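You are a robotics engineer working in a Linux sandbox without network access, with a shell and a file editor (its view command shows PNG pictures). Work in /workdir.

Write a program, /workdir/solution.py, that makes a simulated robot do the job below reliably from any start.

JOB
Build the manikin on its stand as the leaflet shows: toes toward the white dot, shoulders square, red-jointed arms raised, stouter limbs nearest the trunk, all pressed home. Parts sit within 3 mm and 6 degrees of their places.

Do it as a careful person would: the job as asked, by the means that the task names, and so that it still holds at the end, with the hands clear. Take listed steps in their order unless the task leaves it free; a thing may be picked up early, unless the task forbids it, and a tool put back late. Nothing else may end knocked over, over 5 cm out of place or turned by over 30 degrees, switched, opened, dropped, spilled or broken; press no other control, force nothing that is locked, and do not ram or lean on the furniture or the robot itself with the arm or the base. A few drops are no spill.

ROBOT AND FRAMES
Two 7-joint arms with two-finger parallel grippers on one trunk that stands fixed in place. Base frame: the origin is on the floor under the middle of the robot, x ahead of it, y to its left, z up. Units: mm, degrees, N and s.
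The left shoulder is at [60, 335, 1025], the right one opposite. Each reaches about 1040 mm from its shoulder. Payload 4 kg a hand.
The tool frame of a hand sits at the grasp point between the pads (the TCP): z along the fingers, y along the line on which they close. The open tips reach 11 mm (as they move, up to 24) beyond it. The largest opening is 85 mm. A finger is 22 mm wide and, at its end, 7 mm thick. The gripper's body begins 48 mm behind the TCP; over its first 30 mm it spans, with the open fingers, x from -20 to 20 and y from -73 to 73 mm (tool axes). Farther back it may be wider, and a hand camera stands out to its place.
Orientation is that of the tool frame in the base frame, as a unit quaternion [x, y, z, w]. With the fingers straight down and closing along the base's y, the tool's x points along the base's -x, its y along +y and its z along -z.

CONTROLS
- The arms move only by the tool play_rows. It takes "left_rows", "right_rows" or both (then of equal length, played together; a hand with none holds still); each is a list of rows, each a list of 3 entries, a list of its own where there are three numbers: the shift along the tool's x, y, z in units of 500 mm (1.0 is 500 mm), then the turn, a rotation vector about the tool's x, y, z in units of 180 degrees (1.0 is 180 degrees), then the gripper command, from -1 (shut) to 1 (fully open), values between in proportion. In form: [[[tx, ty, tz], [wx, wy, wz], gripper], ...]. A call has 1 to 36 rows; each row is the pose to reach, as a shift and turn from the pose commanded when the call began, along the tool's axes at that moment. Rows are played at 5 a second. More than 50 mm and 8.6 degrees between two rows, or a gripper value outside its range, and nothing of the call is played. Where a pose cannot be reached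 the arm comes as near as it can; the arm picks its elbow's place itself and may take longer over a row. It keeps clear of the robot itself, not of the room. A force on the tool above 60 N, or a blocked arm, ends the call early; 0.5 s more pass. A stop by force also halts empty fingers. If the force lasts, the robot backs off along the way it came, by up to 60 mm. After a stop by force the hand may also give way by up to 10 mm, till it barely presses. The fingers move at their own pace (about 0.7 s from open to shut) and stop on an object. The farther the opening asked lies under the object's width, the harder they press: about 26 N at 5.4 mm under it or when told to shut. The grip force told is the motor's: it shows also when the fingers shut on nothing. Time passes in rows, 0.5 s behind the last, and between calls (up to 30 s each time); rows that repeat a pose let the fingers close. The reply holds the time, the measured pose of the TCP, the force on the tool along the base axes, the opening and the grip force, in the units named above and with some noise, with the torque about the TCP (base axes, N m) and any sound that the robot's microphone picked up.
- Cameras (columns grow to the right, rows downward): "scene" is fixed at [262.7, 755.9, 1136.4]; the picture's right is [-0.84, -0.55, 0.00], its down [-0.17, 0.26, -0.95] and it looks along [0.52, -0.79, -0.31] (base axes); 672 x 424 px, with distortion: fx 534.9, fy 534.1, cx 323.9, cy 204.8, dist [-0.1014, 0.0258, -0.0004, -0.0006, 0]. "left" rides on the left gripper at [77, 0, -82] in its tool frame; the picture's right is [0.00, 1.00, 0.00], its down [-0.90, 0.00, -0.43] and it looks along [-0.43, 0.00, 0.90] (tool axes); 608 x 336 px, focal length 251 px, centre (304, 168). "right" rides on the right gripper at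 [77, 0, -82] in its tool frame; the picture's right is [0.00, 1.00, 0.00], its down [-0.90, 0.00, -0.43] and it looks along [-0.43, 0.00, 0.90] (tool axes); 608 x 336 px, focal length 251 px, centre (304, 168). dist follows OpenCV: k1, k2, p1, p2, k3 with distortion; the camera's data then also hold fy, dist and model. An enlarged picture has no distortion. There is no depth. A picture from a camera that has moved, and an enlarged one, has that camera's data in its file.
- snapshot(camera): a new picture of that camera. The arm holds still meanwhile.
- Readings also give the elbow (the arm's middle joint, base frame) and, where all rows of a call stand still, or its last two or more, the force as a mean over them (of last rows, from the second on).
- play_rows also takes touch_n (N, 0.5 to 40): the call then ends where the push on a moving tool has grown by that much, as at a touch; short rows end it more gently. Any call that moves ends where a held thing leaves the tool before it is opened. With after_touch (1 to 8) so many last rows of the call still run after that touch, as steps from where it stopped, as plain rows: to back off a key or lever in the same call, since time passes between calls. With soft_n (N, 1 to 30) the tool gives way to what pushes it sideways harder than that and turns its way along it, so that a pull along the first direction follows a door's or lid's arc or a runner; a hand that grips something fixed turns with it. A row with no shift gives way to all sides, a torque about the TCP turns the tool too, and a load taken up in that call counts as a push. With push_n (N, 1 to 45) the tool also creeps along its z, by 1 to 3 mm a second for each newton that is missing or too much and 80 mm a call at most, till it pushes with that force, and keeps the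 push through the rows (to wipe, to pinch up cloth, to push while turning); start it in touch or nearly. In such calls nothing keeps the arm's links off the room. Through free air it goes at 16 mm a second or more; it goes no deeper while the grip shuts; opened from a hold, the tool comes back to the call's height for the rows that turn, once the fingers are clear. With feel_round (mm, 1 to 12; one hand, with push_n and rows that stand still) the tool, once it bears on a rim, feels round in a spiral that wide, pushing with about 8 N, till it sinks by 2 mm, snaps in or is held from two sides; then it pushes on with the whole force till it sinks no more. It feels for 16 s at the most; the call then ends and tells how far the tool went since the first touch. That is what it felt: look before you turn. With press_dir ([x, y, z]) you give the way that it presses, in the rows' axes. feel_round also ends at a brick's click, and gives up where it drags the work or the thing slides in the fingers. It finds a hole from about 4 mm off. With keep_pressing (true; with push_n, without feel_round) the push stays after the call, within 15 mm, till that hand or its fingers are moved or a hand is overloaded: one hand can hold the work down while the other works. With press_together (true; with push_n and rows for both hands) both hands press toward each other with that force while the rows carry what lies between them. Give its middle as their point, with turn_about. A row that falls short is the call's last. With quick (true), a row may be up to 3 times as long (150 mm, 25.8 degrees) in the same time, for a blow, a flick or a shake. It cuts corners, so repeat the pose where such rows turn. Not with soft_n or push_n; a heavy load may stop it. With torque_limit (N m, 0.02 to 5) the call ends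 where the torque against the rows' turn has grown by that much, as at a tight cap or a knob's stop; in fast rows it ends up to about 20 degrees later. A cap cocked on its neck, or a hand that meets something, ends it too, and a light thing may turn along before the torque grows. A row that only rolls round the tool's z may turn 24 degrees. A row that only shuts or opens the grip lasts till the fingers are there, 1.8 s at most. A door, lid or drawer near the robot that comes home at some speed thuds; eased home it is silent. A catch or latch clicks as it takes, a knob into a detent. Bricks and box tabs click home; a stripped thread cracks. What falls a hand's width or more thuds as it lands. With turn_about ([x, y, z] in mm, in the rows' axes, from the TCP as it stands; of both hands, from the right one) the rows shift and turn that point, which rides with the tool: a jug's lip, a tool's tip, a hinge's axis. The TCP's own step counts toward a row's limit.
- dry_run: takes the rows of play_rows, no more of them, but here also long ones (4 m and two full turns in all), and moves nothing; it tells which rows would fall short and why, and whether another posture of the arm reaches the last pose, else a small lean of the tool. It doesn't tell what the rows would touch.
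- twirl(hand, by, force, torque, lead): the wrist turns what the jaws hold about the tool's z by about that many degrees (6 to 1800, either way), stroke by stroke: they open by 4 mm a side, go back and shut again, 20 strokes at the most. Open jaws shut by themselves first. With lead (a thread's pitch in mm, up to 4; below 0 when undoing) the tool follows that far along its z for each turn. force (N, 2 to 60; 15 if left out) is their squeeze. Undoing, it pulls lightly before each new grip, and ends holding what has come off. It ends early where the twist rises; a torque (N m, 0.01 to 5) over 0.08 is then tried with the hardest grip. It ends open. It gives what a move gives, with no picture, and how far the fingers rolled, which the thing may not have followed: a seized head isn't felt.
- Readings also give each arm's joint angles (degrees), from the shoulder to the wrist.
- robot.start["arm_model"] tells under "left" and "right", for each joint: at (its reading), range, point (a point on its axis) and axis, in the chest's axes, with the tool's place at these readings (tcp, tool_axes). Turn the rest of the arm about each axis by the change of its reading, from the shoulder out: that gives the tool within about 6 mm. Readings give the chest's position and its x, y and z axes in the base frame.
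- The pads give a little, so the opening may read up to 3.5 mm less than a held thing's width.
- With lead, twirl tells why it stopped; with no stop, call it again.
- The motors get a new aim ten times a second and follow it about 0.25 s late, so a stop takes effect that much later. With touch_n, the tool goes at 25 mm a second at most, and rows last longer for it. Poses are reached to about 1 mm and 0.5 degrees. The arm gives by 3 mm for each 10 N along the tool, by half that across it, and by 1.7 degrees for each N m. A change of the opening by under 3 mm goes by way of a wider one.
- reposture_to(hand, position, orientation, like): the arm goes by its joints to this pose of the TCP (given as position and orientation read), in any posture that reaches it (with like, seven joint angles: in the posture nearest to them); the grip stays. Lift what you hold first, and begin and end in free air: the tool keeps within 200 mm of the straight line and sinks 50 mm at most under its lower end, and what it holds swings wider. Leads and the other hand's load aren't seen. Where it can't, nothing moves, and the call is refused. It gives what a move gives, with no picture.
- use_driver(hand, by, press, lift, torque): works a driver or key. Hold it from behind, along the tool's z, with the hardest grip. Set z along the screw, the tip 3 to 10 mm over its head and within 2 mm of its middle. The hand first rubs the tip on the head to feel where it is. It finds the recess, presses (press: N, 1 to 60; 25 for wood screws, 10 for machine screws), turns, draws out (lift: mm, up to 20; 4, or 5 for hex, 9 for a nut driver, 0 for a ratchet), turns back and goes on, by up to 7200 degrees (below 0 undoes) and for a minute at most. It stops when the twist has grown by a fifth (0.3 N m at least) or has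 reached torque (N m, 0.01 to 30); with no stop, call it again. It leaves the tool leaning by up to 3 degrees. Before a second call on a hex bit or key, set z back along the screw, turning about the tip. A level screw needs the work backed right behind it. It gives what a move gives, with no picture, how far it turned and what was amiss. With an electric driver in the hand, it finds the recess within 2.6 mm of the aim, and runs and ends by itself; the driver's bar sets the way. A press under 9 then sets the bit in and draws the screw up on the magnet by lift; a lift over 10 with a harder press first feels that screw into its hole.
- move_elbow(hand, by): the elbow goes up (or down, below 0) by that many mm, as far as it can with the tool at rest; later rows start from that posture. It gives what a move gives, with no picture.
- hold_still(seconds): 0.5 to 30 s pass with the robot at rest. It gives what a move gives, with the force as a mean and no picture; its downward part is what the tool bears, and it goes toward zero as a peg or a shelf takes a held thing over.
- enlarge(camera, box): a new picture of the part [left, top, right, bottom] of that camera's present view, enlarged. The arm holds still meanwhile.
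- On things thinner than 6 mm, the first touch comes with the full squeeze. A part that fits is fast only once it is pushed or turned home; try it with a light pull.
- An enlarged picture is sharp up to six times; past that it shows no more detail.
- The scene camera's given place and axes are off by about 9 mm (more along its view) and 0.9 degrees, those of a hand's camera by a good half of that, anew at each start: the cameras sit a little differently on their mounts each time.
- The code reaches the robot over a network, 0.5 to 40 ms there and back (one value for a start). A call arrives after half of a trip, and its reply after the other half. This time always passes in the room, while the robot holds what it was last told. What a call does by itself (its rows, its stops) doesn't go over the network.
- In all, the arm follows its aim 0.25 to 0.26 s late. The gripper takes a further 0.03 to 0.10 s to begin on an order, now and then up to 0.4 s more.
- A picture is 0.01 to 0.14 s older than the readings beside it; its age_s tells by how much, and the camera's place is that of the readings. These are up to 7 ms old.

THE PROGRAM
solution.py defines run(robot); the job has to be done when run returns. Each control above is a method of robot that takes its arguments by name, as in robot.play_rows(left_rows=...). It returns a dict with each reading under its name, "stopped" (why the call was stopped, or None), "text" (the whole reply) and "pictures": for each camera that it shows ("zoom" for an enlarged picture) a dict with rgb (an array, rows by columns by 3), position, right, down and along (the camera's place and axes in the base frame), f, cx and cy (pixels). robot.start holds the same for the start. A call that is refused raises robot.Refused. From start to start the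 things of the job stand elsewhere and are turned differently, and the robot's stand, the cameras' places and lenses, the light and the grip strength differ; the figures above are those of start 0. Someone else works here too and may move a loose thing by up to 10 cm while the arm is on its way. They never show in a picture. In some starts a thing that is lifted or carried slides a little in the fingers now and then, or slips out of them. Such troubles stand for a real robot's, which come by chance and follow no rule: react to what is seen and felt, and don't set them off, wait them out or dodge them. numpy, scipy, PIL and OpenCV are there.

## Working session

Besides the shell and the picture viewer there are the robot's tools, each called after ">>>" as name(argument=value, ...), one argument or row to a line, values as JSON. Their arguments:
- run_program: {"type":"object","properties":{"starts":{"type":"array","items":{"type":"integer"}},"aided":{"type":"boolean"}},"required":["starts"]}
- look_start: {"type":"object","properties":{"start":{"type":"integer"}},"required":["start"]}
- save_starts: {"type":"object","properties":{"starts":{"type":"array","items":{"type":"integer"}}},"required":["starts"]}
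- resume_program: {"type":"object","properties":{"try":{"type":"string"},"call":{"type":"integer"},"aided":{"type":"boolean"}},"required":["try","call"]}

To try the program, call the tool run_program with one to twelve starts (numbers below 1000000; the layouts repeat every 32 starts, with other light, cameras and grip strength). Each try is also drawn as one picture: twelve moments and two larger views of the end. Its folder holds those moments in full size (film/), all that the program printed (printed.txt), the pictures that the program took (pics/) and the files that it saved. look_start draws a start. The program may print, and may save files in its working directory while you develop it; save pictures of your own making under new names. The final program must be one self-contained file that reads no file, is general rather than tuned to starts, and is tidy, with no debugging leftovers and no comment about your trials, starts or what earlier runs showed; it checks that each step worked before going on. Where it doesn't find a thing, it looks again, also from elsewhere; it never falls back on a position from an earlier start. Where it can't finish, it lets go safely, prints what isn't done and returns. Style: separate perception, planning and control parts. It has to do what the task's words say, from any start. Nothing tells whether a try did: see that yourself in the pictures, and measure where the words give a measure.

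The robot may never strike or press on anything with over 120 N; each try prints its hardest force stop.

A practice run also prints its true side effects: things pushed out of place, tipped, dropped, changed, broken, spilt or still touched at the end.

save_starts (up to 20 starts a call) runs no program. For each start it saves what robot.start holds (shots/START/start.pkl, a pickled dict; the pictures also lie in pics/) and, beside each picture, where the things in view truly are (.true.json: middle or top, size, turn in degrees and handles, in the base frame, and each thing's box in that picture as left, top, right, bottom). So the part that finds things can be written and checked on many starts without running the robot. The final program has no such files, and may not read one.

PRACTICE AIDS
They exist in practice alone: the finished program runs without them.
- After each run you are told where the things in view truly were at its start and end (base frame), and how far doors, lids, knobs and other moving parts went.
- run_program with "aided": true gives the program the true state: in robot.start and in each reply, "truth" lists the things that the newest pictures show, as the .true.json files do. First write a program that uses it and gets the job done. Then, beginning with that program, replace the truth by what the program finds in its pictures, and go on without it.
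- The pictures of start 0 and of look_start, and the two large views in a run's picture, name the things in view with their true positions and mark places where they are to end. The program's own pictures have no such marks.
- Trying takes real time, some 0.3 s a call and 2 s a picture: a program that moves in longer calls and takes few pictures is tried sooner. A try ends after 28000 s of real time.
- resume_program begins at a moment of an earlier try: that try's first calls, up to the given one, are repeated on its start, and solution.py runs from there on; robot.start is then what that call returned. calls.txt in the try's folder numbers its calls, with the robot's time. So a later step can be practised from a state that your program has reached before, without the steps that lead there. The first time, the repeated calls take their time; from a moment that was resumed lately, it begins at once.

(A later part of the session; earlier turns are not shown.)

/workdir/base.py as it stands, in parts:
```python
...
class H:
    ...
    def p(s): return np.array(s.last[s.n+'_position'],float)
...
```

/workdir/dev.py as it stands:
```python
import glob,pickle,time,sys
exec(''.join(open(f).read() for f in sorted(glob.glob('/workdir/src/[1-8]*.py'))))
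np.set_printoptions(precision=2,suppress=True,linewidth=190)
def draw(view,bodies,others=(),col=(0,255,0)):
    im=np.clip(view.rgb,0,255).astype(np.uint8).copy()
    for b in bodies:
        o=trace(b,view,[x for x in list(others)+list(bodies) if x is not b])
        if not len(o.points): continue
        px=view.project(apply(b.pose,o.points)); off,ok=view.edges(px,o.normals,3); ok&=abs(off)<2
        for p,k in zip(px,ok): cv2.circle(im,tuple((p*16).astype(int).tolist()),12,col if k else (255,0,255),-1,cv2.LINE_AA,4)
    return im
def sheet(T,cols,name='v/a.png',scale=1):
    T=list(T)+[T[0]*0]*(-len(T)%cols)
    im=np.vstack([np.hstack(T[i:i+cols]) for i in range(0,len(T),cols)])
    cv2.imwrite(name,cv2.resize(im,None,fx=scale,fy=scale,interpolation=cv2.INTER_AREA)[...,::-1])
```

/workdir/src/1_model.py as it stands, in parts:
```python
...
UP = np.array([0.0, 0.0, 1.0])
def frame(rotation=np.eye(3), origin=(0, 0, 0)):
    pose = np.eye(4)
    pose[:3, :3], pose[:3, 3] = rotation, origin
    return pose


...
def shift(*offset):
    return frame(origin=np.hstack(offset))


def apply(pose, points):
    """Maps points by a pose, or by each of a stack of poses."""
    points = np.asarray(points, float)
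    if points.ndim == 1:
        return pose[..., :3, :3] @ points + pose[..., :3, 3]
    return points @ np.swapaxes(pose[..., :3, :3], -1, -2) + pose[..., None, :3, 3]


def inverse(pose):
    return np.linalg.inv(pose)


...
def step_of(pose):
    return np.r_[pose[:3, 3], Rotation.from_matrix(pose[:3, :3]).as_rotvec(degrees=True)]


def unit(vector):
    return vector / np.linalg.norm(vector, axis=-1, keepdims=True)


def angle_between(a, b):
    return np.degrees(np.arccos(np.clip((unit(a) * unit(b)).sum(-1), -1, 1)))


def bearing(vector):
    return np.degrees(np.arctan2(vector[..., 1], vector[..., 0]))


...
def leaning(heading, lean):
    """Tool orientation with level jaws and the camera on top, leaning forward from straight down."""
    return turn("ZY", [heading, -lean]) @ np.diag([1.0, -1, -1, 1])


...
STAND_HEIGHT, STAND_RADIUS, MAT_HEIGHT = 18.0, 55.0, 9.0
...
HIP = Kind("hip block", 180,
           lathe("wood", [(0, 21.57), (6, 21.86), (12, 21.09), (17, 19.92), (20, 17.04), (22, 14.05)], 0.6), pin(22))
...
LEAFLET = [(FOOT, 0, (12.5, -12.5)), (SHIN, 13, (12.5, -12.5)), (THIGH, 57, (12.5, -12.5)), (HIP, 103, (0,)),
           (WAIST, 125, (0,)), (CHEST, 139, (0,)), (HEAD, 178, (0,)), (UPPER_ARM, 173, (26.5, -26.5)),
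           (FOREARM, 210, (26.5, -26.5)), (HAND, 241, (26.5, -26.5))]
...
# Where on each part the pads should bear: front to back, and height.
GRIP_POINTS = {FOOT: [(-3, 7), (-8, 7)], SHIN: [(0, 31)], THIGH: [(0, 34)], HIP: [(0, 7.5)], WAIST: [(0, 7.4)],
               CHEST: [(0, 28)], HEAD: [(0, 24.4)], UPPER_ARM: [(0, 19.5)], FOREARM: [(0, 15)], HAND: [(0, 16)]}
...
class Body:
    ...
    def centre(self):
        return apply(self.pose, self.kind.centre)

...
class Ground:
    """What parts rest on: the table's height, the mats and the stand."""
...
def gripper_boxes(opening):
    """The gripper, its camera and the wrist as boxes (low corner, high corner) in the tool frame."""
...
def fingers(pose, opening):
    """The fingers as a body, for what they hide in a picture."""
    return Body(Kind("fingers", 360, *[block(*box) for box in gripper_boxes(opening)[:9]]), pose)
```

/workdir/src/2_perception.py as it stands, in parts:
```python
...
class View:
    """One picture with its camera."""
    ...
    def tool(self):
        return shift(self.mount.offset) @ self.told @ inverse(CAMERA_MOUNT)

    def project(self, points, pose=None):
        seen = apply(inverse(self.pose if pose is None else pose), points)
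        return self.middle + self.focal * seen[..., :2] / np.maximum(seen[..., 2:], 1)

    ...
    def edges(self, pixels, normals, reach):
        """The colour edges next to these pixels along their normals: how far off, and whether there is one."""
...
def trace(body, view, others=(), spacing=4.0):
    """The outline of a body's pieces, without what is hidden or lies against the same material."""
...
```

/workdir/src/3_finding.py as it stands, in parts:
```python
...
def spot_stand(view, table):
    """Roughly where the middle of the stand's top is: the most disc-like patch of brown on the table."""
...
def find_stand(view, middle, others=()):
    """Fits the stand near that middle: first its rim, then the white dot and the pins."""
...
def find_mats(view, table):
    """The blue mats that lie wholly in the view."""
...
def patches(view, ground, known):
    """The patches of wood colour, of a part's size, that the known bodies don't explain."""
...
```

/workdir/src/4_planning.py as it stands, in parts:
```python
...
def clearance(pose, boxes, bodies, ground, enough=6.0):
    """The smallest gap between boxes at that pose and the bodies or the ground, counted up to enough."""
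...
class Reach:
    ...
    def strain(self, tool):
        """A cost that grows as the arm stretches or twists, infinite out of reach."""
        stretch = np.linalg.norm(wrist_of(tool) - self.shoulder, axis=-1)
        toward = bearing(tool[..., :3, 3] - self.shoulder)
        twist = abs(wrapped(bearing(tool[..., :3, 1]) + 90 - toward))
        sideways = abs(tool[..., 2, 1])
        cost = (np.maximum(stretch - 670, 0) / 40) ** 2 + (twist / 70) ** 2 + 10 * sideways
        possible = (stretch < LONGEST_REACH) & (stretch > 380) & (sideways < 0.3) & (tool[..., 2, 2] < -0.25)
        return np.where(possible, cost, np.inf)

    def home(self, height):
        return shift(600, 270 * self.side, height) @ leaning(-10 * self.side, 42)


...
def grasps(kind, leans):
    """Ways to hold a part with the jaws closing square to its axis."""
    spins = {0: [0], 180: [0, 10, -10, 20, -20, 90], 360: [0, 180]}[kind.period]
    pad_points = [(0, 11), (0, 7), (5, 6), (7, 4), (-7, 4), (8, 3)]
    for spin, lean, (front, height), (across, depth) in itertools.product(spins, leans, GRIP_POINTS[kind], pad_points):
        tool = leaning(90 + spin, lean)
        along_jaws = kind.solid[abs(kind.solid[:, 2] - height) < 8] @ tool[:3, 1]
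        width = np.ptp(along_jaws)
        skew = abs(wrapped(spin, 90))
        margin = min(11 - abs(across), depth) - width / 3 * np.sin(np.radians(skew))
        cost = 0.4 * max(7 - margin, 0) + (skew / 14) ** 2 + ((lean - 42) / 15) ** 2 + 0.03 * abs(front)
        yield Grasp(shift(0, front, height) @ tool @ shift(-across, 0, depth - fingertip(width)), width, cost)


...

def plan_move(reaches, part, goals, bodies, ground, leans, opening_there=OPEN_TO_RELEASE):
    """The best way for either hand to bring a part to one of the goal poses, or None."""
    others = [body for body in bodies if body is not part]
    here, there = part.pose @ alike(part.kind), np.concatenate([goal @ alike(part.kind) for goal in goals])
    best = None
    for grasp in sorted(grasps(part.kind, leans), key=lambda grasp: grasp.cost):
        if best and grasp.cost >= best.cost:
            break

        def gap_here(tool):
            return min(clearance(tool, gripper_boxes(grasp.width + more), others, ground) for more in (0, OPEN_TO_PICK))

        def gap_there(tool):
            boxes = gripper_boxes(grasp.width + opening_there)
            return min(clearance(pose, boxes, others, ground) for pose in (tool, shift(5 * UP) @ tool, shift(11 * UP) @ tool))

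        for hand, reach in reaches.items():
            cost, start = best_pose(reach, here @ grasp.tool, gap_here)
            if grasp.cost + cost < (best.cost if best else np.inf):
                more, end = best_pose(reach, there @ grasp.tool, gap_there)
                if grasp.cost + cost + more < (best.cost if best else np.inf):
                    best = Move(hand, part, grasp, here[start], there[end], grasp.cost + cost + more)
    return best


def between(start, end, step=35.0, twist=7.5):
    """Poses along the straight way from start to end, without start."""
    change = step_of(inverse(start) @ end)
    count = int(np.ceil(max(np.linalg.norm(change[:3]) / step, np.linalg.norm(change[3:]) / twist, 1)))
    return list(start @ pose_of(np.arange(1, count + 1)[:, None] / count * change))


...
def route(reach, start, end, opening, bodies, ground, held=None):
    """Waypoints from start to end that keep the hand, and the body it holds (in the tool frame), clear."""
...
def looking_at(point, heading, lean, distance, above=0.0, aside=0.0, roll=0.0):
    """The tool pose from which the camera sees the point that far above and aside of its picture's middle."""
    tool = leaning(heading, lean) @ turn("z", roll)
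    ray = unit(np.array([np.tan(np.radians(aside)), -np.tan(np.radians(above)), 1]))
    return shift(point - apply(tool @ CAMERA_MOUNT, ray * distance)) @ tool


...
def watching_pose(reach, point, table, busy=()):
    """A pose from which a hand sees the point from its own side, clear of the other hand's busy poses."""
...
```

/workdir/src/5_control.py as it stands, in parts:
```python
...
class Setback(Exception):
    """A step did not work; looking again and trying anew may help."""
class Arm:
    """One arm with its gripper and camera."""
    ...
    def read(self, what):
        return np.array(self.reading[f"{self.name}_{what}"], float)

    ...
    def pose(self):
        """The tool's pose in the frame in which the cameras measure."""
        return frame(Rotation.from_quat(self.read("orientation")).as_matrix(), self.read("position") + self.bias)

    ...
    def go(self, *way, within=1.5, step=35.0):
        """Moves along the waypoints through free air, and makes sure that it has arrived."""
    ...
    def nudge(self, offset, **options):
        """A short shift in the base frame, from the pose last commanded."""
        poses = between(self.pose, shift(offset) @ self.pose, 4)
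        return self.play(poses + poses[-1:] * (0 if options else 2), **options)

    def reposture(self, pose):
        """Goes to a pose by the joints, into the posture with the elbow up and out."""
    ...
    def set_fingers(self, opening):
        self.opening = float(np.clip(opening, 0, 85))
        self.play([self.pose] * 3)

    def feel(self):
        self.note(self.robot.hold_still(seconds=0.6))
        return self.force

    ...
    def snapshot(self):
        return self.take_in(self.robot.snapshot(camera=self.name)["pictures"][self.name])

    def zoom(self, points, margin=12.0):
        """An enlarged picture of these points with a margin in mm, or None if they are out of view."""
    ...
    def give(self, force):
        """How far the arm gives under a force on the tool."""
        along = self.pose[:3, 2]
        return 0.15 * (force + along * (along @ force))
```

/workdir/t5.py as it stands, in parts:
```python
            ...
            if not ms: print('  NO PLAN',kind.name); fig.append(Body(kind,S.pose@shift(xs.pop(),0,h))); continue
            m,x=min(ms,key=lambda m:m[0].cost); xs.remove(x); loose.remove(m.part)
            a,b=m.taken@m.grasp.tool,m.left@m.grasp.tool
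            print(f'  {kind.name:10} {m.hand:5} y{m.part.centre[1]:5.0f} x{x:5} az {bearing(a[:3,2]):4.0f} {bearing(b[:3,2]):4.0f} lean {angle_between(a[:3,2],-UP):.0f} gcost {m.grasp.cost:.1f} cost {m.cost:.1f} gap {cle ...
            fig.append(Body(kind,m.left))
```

```bash
cd /workdir; python - <<'E'
s=open('src/1_model.py').read()
s=s.replace("FOOT: [(-3, 7), (-8, 7)]","FOOT: [(0, 7.6), (3, 8.4), (4.5, 9.2)]")
open('src/1_model.py','w').write(s)
s=open('src/4_planning.py').read()
s=s.replace('''        along_jaws = kind.solid[abs(kind.solid[:, 2] - height) < 8] @ tool[:3, 1]
        width = np.ptp(along_jaws)
''','''        around = apply(inverse(shift(0, front, height) @ tool), kind.skin)
        width = np.ptp(around[np.hypot(around[:, 0], around[:, 2]) < 9, 1])
''').replace("0.03 * abs(front)","0.1 * abs(front)")
s=s.replace("+ 10 * sideways\n","+ 10 * sideways\n        cost += np.maximum(-self.side * tool[..., 1, 3] - 80, 0) / 100\n")
s=s.replace('''def between(''','''def plan_step(reaches, parts, seats, bodies, ground):
    """The next move of a leaflet's step, chosen so that the step's other part can follow: the move and its seat's index."""
    options = []
    for part, seat in itertools.product(parts, range(len(seats))):
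        move = plan_move(reaches, part, [seats[seat]], bodies, ground)
        if move is None:
            continue
        rest = [body for body in bodies if body is not part] + [Body(part.kind, move.left)]
        later = [plan_move(reaches, other, [seats[1 - seat]], rest, ground) for other in parts if other is not part and len(seats) > 1]
        options.append((move.cost + sum(then.cost if then else 20 for then in later), move, seat))
    return min(options, key=lambda option: option[0], default=(0, None, None))[1:]


def between(''').replace("ground, leans, opening_there","ground, leans=(35, 45), opening_there")
open('src/4_planning.py','w').write(s)
s=open('t5.py').read()
a=s.index("            ms=[("); b=s.index("xs.remove(x)")
s=s[:a]+'''            m,i=plan_step(R,[p for p in loose if p.kind is kind],[S.pose@shift(x,0,h) for x in xs],loose+fig,G)
            if not m: print('  NO PLAN',kind.name); fig.append(Body(kind,S.pose@shift(xs.pop(),0,h))); continue
            x=xs[i]; '''+s[b:]
s=s.replace("            print(f'  {kind","            if len(sys.argv)<4 or m.cost>3.2: print(f'  {kind")
open('t5.py','w').write(s)
E
python t5.py 0 16; python t5.py 1 2 3 4 5 6 7 8 9 10 11 12 13 14 15 17 18 19 | cut -c1-100
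```

```text
start 0 [765.0, -31.0, 753.0] -21.0 16
  foot       left  y  202 x-12.5 az    8  -21 lean 45 gcost 1.7 cost 2.3 gap 3.8 3.6 t 0.8
  NO PLAN foot
  shin       left  y  174 x-12.5 az  -12  -31 lean 45 gcost 0.0 cost 0.0 gap 6.0 6.0 t 2.2
  shin       right y -224 x 12.5 az    5   59 lean 45 gcost 0.0 cost 0.3 gap 6.0 5.9 t 0.3
  thigh      left  y  353 x-12.5 az   -2  -31 lean 45 gcost 0.0 cost 0.0 gap 6.0 6.0 t 1.9
  thigh      right y -404 x 12.5 az   -5   59 lean 45 gcost 0.0 cost 0.5 gap 6.0 4.4 t 0.2
  hip block  left  y  263 x    0 az    8  -21 lean 45 gcost 1.2 cost 2.5 gap 3.2 3.9 t 0.1
  waist ball left  y  302 x    0 az   18  -61 lean 45 gcost 1.2 cost 3.0 gap 2.3 2.9 t 0.2
  chest      right y -314 x    0 az   -5  -21 lean 45 gcost 0.0 cost 0.4 gap 6.0 6.0 t 0.1
  head       right y -357 x    0 az   -5   19 lean 45 gcost 0.0 cost 0.0 gap 6.0 6.0 t 0.1
  upper arm  left  y  154 x-26.5 az  -12  -71 lean 45 gcost 1.2 cost 2.2 gap 4.2 5.2 t 7.0
  upper arm  right y -307 x 26.5 az    5   69 lean 45 gcost 0.0 cost 0.6 gap 6.0 6.0 t 0.3
  forearm    left  y  352 x-26.5 az   -2  -21 lean 35 gcost 0.2 cost 0.7 gap 3.2 4.9 t 0.6
  forearm    right y -407 x 26.5 az   -5   19 lean 35 gcost 0.2 cost 0.7 gap 3.2 4.8 t 0.1
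  hand       left  y  253 x-26.5 az    8  -21 lean 45 gcost 0.0 cost 0.5 gap 3.5 5.9 t 0.3
  hand       right y -257 x 26.5 az   -5  -21 lean 45 gcost 0.0 cost 0.8 gap 3.5 5.9 t 0.0
start 16 [754.0, 17.0, 753.0] -34.0 16
  foot       left  y  248 x 12.5 az  -10  -34 lean 45 gcost 1.7 cost 2.3 gap 3.8 3.6 t 0.7
  NO PLAN foot
  shin       left  y  193 x-12.5 az  -10  -24 lean 45 gcost 0.0 cost 0.0 gap 6.0 6.0 t 2.4
  shin       right y -209 x 12.5 az    6   46 lean 45 gcost 0.0 cost 0.1 gap 6.0 5.9 t 0.2
  thigh      left  y  370 x-12.5 az   -0  -24 lean 45 gcost 0.0 cost 0.0 gap 6.0 6.0 t 1.7
  thigh      right y -389 x 12.5 az   -4   56 lean 45 gcost 0.0 cost 0.2 gap 6.0 6.0 t 0.1
  hip block  left  y  282 x    0 az  -10  -34 lean 45 gcost 1.2 cost 2.4 gap 3.2 3.8 t 0.0
  waist ball left  y  345 x    0 az   -0    6 lean 45 gcost 1.2 cost 2.9 gap 2.3 2.9 t 0.2
  chest      right y -299 x    0 az    6  -24 lean 45 gcost 0.6 cost 1.1 gap 6.0 6.0 t 0.0
  head       right y -344 x    0 az   -4   26 lean 45 gcost 0.0 cost 0.0 gap 6.0 6.0 t 0.0
  upper arm  left  y  198 x-26.5 az  -10  -74 lean 45 gcost 1.6 cost 3.2 gap 4.2 4.1 t 6.8
  upper arm  right y -294 x 26.5 az    6   56 lean 45 gcost 0.0 cost 0.3 gap 6.0 6.0 t 0.2
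  forearm    right y -393 x-26.5 az   -4   26 lean 35 gcost 0.2 cost 0.7 gap 3.2 4.9 t 0.3
  forearm    left  y  394 x 26.5 az   10  -24 lean 35 gcost 0.2 cost 0.8 gap 3.2 4.8 t 0.0
  hand       left  y  296 x-26.5 az  -10  -34 lean 45 gcost 0.0 cost 0.4 gap 3.5 5.9 t 0.2
  hand       right y -243 x 26.5 az    6  -24 lean 45 gcost 0.9 cost 1.7 gap 3.5 5.8 t 0.0
start 1 [755.0, -56.0, 753.0] -2.0 16
  NO PLAN foot
start 2 [736.0, -30.0, 753.0] 11.0 16
  NO PLAN foot
start 3 [738.0, -55.0, 753.0] 0.0 16
  NO PLAN foot
start 4 [749.0, -56.0, 753.0] 8.0 16
  NO PLAN foot
start 5 [752.0, -4.0, 753.0] 21.0 16
  NO PLAN foot
start 6 [753.0, 32.0, 753.0] 14.0 16
  NO PLAN foot
start 7 [752.0, 17.0, 753.0] -19.0 16
  NO PLAN foot
start 8 [743.0, -2.0, 753.0] 1.0 16
  NO PLAN foot
start 9 [764.0, 11.0, 753.0] -32.0 16
  NO PLAN foot
start 10 [743.0, -10.0, 753.0] -11.0 16
  NO PLAN foot
start 11 [743.0, 11.0, 753.0] 17.0 16
  NO PLAN foot
start 12 [735.0, -44.0, 753.0] 3.0 16
  NO PLAN foot
start 13 [774.0, 20.0, 753.0] 2.0 16
  NO PLAN foot
start 14 [731.0, -47.0, 753.0] -7.0 16
  NO PLAN foot
start 15 [744.0, -53.0, 753.0] -23.0 16
  NO PLAN foot
start 17 [748.0, -10.0, 753.0] -17.0 16
  NO PLAN foot
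start 18 [756.0, -4.0, 753.0] 5.0 16
  NO PLAN foot
start 19 [760.0, -1.0, 753.0] -26.0 16
  NO PLAN foot
```

```bash
cd /workdir; cat > t6.py <<'E'
from dev import *
S=Body(STAND,shift(750,0,758)); G=Ground(740.,S,[]); other=Body(FOOT,S.pose@shift(25-12.5,0,0))
for lean in (35,45):
  for h in (7.6,8.4,9.2,10):
    o=[]
    for y in (6,3,0,-3,-6,-8,-10,-12):
        GRIP_POINTS[FOOT]=[(y,h)]
        g=[g for g in grasps(FOOT,[lean])][4]
        o.append(f'{y}:{clearance(S.pose@shift(-12.5,0,0)@g.tool,gripper_boxes(g.width+2.8),[other],G):.1f}')
    print(lean,h,round(g.width,1),o)
E
python t6.py
```

```text
35 7.6 14.6 ['6:0.7', '3:-0.1', '0:-0.5', '-3:-0.3', '-6:0.3', '-8:0.2', '-10:0.4', '-12:1.0']
35 8.4 14.6 ['6:0.8', '3:-0.1', '0:-0.4', '-3:-0.0', '-6:0.5', '-8:0.9', '-10:1.0', '-12:1.5']
35 9.2 14.6 ['6:1.0', '3:0.1', '0:-0.3', '-3:-0.0', '-6:1.0', '-8:1.7', '-10:1.8', '-12:2.0']
35 10 14.6 ['6:1.3', '3:0.2', '0:-0.2', '-3:0.5', '-6:1.5', '-8:2.2', '-10:2.1', '-12:2.1']
45 7.6 14.6 ['6:-0.2', '3:-0.3', '0:-0.4', '-3:-0.0', '-6:0.8', '-8:0.3', '-10:0.1', '-12:0.5']
45 8.4 14.6 ['6:0.4', '3:-0.1', '0:-0.3', '-3:-0.0', '-6:1.3', '-8:0.8', '-10:0.7', '-12:1.1']
45 9.2 14.6 ['6:0.8', '3:-0.1', '0:-0.2', '-3:0.5', '-6:1.6', '-8:1.5', '-10:1.5', '-12:1.7']
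45 10 14.6 ['6:0.9', '3:0.0', '0:-0.1', '-3:0.5', '-6:2.0', '-8:2.2', '-10:2.1', '-12:2.1']
```

```bash
cd /workdir; sed -i 's/FOOT: \[(0, 7.6), (3, 8.4), (4.5, 9.2)\]/FOOT: [(-1, 7.6), (-6, 9)]/' src/1_model.py
cat >> src/5_control.py <<'E'
def press_home(arm, seat):
    """Lowers the held part onto its pin and presses it home; seat is the tool's pose when it is there."""
    rest = arm.feel()
    arm.sounds.clear()
    for _ in range(40):
        force = arm.force - rest
        gap = arm.pose[2, 3] - seat[2, 3]
        print("   ", np.round(arm.pose[:3, 3] - seat[:3, 3], 2), force.round(1), arm.read("ft_torque"), arm.width, arm.sounds)
        if force[2] > 14 or (arm.sounds and force[2] > 9):
            break
        down = 1.5 if force[2] < 1.2 and gap > 2.5 else 0.6
        arm.nudge(0.6 * arm.give(force * (1, 1, 0)) * (1, 1, 0) - down * UP)
    for _ in range(3):
        arm.nudge(0.8 * arm.give(arm.force - rest - UP))
        print("  u", np.round(arm.pose[:3, 3] - seat[:3, 3], 2), (arm.force - rest).round(1), arm.read("ft_torque"), arm.width, arm.sounds)


E
cat > src/6_job.py <<'E'
# ============================================================================= job

class Builder:
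    """Knows what stands where, and builds the figure step by step."""

    def __init__(self, robot):
        self.arms = {name: Arm(robot, name) for name in SIDES}
        self.reaches = {name: arm.reach for name, arm in self.arms.items()}
        self.ground = None
        self.loose = []
        self.placed = {}

    @property
    def figure(self):
        return [self.ground.stand, *self.placed.values()]

    @property
    def bodies(self):
        return self.figure + self.loose

    def other(self, arm):
        return next(other for other in self.arms.values() if other is not arm)

    def travel(self, arm, pose, held=None, within=1.5):
        opening = arm.width if held else arm.opening
        arm.go(*route(arm.reach, arm.pose, pose, opening, self.bodies, self.ground, held), within=within)

    def in_view(self, arm):
        return fingers(arm.pose, arm.width)

    # ----- getting to know the table

    def survey_pose(self, arm, table):
        return shift(540, 300 * arm.reach.side, table + 160) @ leaning(-10 * arm.reach.side, 52)

    def set_up(self):
        table = 740.0
        for arm in self.arms.values():
            arm.reposture(arm.reach.home(table + 210))
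        wide, sightings, middle = [], [], None
        for arm in self.arms.values():
            side = arm.reach.side
            arm.go(self.survey_pose(arm, table))
            wide.append(arm.snapshot())
            middle = spot_stand(wide[-1], table) if middle is None else middle
            for heading, lean, distance, above, aside, roll in CALIBRATION_VIEWS:
                arm.go(looking_at(middle, heading * side, lean, distance, above, aside * side, roll))
                view = arm.zoom(middle + 55 * np.array([[1, 0, 0], [-1, 0, 0], [0, 1, 0], [0, -1, 0]]), 22)
                found = find_stand(view, middle, [self.in_view(arm)])
                if found.good:
                    sightings.append((view, found.body))
            arm.go(self.survey_pose(arm, table))
        stand, misfit = calibrate(sightings, [arm.mount for arm in self.arms.values()])
        table = stand.pose[2, 3] - STAND_HEIGHT
        self.ground = Ground(table, stand)
        for view in wide:
            self.ground.mats += [mat for mat in find_mats(view, table)
                                 if all(np.linalg.norm(mat.centre - known.centre) > 100 for known in self.ground.mats)]
        for arm in self.arms.values():
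            self.scan(arm)

    def scan(self, arm):
        """Adds the parts that the arm sees from where it is and that aren't known yet."""
        hand = self.in_view(arm)
        wide = arm.snapshot()
        spots = [patch.spot for patch in patches(wide, self.ground, self.bodies + [hand])
                 if 560 < patch.spot[0] < 900 and -30 < patch.spot[1] * arm.reach.side < 560]
        while spots:
            first = min(spots, key=lambda spot: abs(spot[1]))
            group = [spot for spot in spots if abs(spot[0] - first[0]) < 50 and abs(spot[1] - first[1]) < 130]
            spots = [spot for spot in spots if not any(spot is member for member in group)]
            view = arm.zoom(group, 42)
            for patch in patches(view, self.ground, self.bodies + [hand]) if view else ():
                if patch.whole and min(np.linalg.norm(patch.spot - spot) for spot in group) < 20:
                    score, body = identify(view, patch, self.ground, self.bodies + [hand])
                    if score > 1.5:
                        self.loose.append(body)

    # ----- one part

    def seat(self, kind, height, across):
        """Where a part belongs: square to the stand, on the pins of the parts that bear it."""
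        stand = self.ground.stand.pose
        planned = stand @ shift(across, 0, height)
        misses = [apply(body.pose, (across - x, 0, height - z)) - planned[:3, 3] for (x, z), body in self.bearers(height, across)]
        return shift(np.mean(misses, 0) if misses else np.zeros(3)) @ planned

    def bearers(self, height, across):
        """The placed parts, by their seats, whose pins hold the part at this seat."""
        return [((x, z), body) for (x, z), body in self.placed.items() for piece in body.kind.pieces
                if piece.material == "steel" and abs(z + piece.points[:, 2].min() - height) < 1
                and abs(x + piece.centre[0] - across) < 13]

    def pick(self, arm, move):
        part, grasp = move.part, move.grasp
        arm.opening = grasp.width + OPEN_TO_PICK
        self.travel(arm, move.taken @ grasp.tool @ shift(0, 0, -BACK_OFF))
        view = arm.zoom(apply(move.taken, part.kind.points))
        others = [body for body in self.bodies if body is not part] + [self.in_view(arm)]
        found = fit(Body(part.kind, move.taken), [view], [2, 2, 0.1, 0, 0, 3 * (part.kind.period > 0)], others)
        if not found.good:
            raise Setback(f"the {part.kind.name} is not where it was")
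        tool = found.body.pose @ grasp.tool
        arm.go(tool @ shift(0, 0, -BACK_OFF), tool @ shift(0, 0, -8), step=15)
        arm.go(tool, within=0.3, step=4)
        taken = Body(part.kind, inverse(arm.pose) @ found.body.pose)
        arm.set_fingers(0)
        self.loose.remove(part)
        if abs(arm.width - grasp.width + 1) > 3:
            raise Setback(f"the fingers missed the {part.kind.name}")
        arm.go(shift(25 * UP) @ arm.pose, step=10)
        return taken

    def place(self, arm, move, held, across, height):
        watcher, kind = self.other(arm), held.kind
        seat = self.seat(kind, height, across)
        spin = inverse(seat) @ move.left
        spin[:3, 3] = 0
        lift = (20 if kind is HIP else 13) * UP
        tool = seat @ spin @ inverse(held.pose)
        self.travel(arm, shift(lift - STAND_OFF * unit(tool[:3, 2] * (1, 1, 0))) @ tool, held)

        part = Body(kind, arm.pose @ held.pose)
        points = np.vstack([apply(part.pose, kind.points), seat[:3, 3] - 12 * UP, seat[:3, 3] + 10 * UP])
        views = [arm.zoom(points), watcher.zoom(points)]
        hands = [self.in_view(arm), self.in_view(watcher)]
        found = fit(part, views, [2, 0.3, 2, 0.7, 4, 0.7], self.figure + hands, shift(apply(part.pose, (0, *GRIP_POINTS[kind][0]))) @ frame(arm.pose[:3, :3]))
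        held = Body(kind, inverse(arm.pose) @ found.body.pose)
        for _, body in self.bearers(height, across):
            others = [other for other in self.figure if other is not body] + hands + [found.body]
            seen = fit(body, views, [0.5, 0.5, 0.2, 0.2, 0.2, 0], others, wide=False)
            if seen.good:
                body.pose = seen.body.pose
        tool = self.seat(kind, height, across) @ spin @ inverse(held.pose)
        arm.go(shift(lift) @ tool, step=10)
        arm.go(shift(lift - 3.5 * UP) @ tool, within=0.2)
        press_home(arm, tool)
        part = Body(kind, arm.pose @ held.pose)
        arm.set_fingers(arm.width + OPEN_TO_RELEASE)
        arm.go(arm.pose @ shift(0, 0, -12), step=4)
        arm.go(arm.pose @ shift(0, 0, -60), step=20)
        points = apply(part.pose, kind.points)
        views = [arm.zoom(points), watcher.zoom(points)]
        found = fit(part, views, [1, 1, 1, 2, 2, 2 * (kind.period > 0)], self.figure + [self.in_view(arm), self.in_view(watcher)])
        self.placed[across, height] = found.body

    def build(self):
        self.set_up()
        for kind, height, places in LEAFLET:
            places = list(places)
            while places:
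                parts = [body for body in self.loose if body.kind is kind]
                move, index = plan_step(self.reaches, parts, [self.seat(kind, height, x) for x in places], self.bodies, self.ground)
                arm, across = self.arms[move.hand], places.pop(index)
                watcher = self.other(arm)
                taking, leaving = move.taken @ move.grasp.tool, move.left @ move.grasp.tool
                busy = [taking, taking @ shift(0, 0, -BACK_OFF), leaving, leaving @ shift(0, 0, -75)]
                watcher.opening = 20
                self.travel(watcher, watching_pose(watcher.reach, move.left[:3, 3] + 15 * UP, self.ground.table, busy))
                held = self.pick(arm, move)
                self.place(arm, move, held, across, height)
        for arm in self.arms.values():
            self.travel(arm, arm.reach.home(self.ground.table + 260))


# Heading, lean, distance, the stand's angles above and aside in the picture, and roll, for the left hand.
CALIBRATION_VIEWS = [(-26, 40, 290, 0, 0, 0), (-50, 45, 220, -5, 0, 0), (-26, 45, 230, 0, 0, 45), (-26, 45, 230, 0, 0, -45),
                     (10, 40, 200, -5, 0, 0), (-25, 50, 300, 13, 34, 0)]


def run(robot):
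    Builder(robot).build()
E
cat > dbg.py <<'E'


# ---- development only
import pickle as _pk, time as _tm, traceback as _tb, sys as _sys, os as _os
np.set_printoptions(precision=2, suppress=True, linewidth=170)
_fit, _run, _N = fit, run, [0]
_LOG = open('log.txt', 'w', buffering=1)
_print = print
def print(*a, **k): _print(*a, file=_LOG, **k)
def _draw(view, b, others, txt):
    im = np.clip(view.rgb, 0, 255).astype(np.uint8).copy()
    o = trace(b, view, others)
    if len(o.points):
        px = view.project(apply(b.pose, o.points)); off, ok = view.edges(px, o.normals, 3); ok &= abs(off) < 2
        for p, k in zip(px, ok): cv2.circle(im, tuple((p * 16).astype(int).tolist()), 12, (0, 255, 0) if k else (255, 0, 255), -1, cv2.LINE_AA, 4)
    cv2.putText(im, txt, (4, 14), 0, .5, (255, 255, 0), 1, cv2.LINE_AA)
    return im
def fit(body, views, spread, others=(), about=None, wide=True):
    f = _fit(body, views, spread, others, about, wide)
    who = _sys._getframe(1).f_code.co_name
    if who not in ('identify', 'find_stand'):
        _N[0] += 1
        A = shift(body.centre) if about is None else about
        print(f'  fit{_N[0]} {who} {body.kind.name}', step_of(inverse(A) @ f.body.pose @ inverse(body.pose) @ A), np.round(f.support, 2), 'at', f.body.pose[:3, 3], 'tilt %.1f' % angle_between(f.body.pose[:3, 2], UP))
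        cv2.imwrite(f'fit{_N[0]:03}.jpg', np.hstack([_draw(v, f.body, others, f'{_N[0]} {who} {body.kind.name}') for v in views])[..., ::-1])
        _pk.dump((body.kind.name, body.pose, [v._pic for v in views], [v.mount for v in views and []], [(v.mount.step, v.mount.offset) for v in views], spread, about, wide, [(o.kind.name, o.pose, o.kind.points if o.kind.name == 'fingers' else None) for o in others]), open(f'fit{_N[0]:03}.pkl', 'wb'))
    return f
_vinit = View.__init__
def _vi(s, picture, mount):
    _vinit(s, picture, mount); s._pic = picture
View.__init__ = _vi
_note = Arm.note
def _n(s, r):
    ex = [x for x in r['text'].split('\n') if x and not x.startswith(('left_', 'right_', 'chest', 'time_s'))]
    if ex or r['stopped']: print('   >>', s.name, r['time_s'], _sys._getframe(2).f_code.co_name, r['stopped'], ex)
    return _note(s, r)
Arm.note = _n
_ps = plan_step
def plan_step(*a, **k):
    m, i = r = _ps(*a, **k)
    if m:
        t, l = m.taken @ m.grasp.tool, m.left @ m.grasp.tool
        print(f'PLAN {m.part.kind.name} {m.hand} at {m.part.centre.round()} az {bearing(t[:3,2]):.0f} {bearing(l[:3,2]):.0f} lean {angle_between(l[:3,2],-UP):.0f} w {m.grasp.width:.1f} cost {m.grasp.cost:.1f} {m.cost:.1f}')
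    else: print('PLAN none')
    return r
_cal = calibrate
def calibrate(s, m):
    r = _cal(s, m); print('CAL', len(s), step_of(r[0].pose), round(r[1], 2), m[0].step, m[1].step, m[1].offset); return r
_id = identify
def identify(v, p, *a):
    sc, b = r = _id(v, p, *a); print('  id', p.spot.round(), round(sc, 2), b and (b.kind.name, b.upright)); return r
_sf = Arm.set_fingers
def _s(s, o):
    _sf(s, o); print('  fingers', s.name, round(o, 1), s.width, s.read('grip_force'), s.force, s.read('joint angles').round(), s.reading['time_s'])
Arm.set_fingers = _s
def run(robot):
    try: _run(robot)
    except Exception: print(_tb.format_exc()); _print(_tb.format_exc()[-400:])
E
cat > mk.sh <<'E'
cd /workdir; cat src/[1-8]*.py > solution.py; [ "$1" = final ] || cat dbg.py >> solution.py; python -c "import solution"
E
sh mk.sh; python t5.py 0 | head -3
```

```text
start 0 [765.0, -31.0, 753.0] -21.0 16
  foot       right y -207 x 12.5 az   -5  -21 lean 45 gcost 1.8 cost 2.9 gap 3.6 3.4 t 0.4
  foot       left  y  202 x-12.5 az    8  -21 lean 45 gcost 1.8 cost 3.9 gap 3.6 1.2 t 0.1
```

>>> run_program(
  starts=[0],
)

```text
start 0: the program ran to its end; ended at 445 s after 354 calls; force stops 0; side effects: none; picture: runs/009_start0/film.png
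truly, at the start (base frame, mm): manikin stand middle [765.0, -31.0, 753.0], turned -111.0 degrees; manikin hip block middle [745.0, 263.0, 764.0], turned -82.0 degrees; manikin foot middle [665.0, 202.0, 759.0], turned -82.0 degrees; manikin shin middle [757.0, 174.0, 775.0], turned -82.0 degrees; manikin thigh middle [733.0, 353.0, 779.0], turned -82.0 degrees; manikin foot middle [692.0, -207.0, 759.0], turned -95.0 degrees; manikin shin middle [778.0, -224.0, 775.0], turned -95.0 degrees; manikin thigh middle [762.0, -404.0, 779.0], turned -95.0 degrees; manikin waist ball middle [659.0, 302.0, 760.0], turned -82.0 degrees; manikin chest middle [770.0, -314.0, 772.0], turned -95.0 degrees; manikin head middle [686.0, -357.0, 767.0], turned -95.0 degrees; manikin upper arm middle [679.0, 154.0, 771.0], turned -82.0 degrees; manikin forearm middle [652.0, 352.0, 768.0], turned -82.0 degrees; manikin hand middle [665.0, 253.0, 762.0], turned -82.0 degrees; manikin upper arm middle [691.0, -307.0, 771.0], turned -95.0 degrees; manikin forearm middle [682.0, -407.0, 768.0], turned -95.0 degrees
truly, at the end (base frame, mm): manikin stand middle [765.0, -31.0, 753.0], turned -111.0 degrees; manikin hip block middle [744.0, 263.0, 764.0], turned -82.0 degrees; manikin foot middle [769.0, -19.0, 769.0], turned -111.0 degrees; manikin shin middle [775.0, -22.0, 797.0], turned -104.0 degrees; manikin thigh middle [775.0, -22.0, 846.0], turned -113.0 degrees; manikin foot middle [760.0, -42.0, 769.0], turned -111.0 degrees; manikin shin middle [767.0, -45.0, 797.0], turned -47.0 degrees; manikin thigh middle [767.0, -45.0, 846.0], turned -25.0 degrees; manikin waist ball middle [659.0, 302.0, 760.0], turned -82.0 degrees; manikin chest middle [770.0, -314.0, 772.0],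 turned -95.0 degrees; manikin head middle [686.0, -357.0, 767.0], turned -95.0 degrees; manikin upper arm middle [678.0, 154.0, 771.0], turned -82.0 degrees; manikin forearm middle [652.0, 352.0, 768.0], turned -82.0 degrees; manikin hand middle [665.0, 253.0, 762.0], turned -82.0 degrees; manikin upper arm middle [690.0, -307.0, 771.0], turned -95.0 degrees; manikin forearm middle [682.0, -406.0, 768.0], turned -95.0 degrees
Builder(robot).build()
    ~~~~~~~~~~~~~~~~~~~~^^
  File "solution.py", line 1158, in build
    held = self.pick(arm, move)
  File "solution.py", line 1103, in pick
    arm.go(tool, within=0.3, step=4)
    ~~~~~~^^^^^^^^^^^^^^^^^^^^^^^^^^
  File "solution.py", line 928, in go
    raise Setback(f"the {self.name} arm does not reach its pose")
<run_path>.Setback: the left arm does not reach its pose
```

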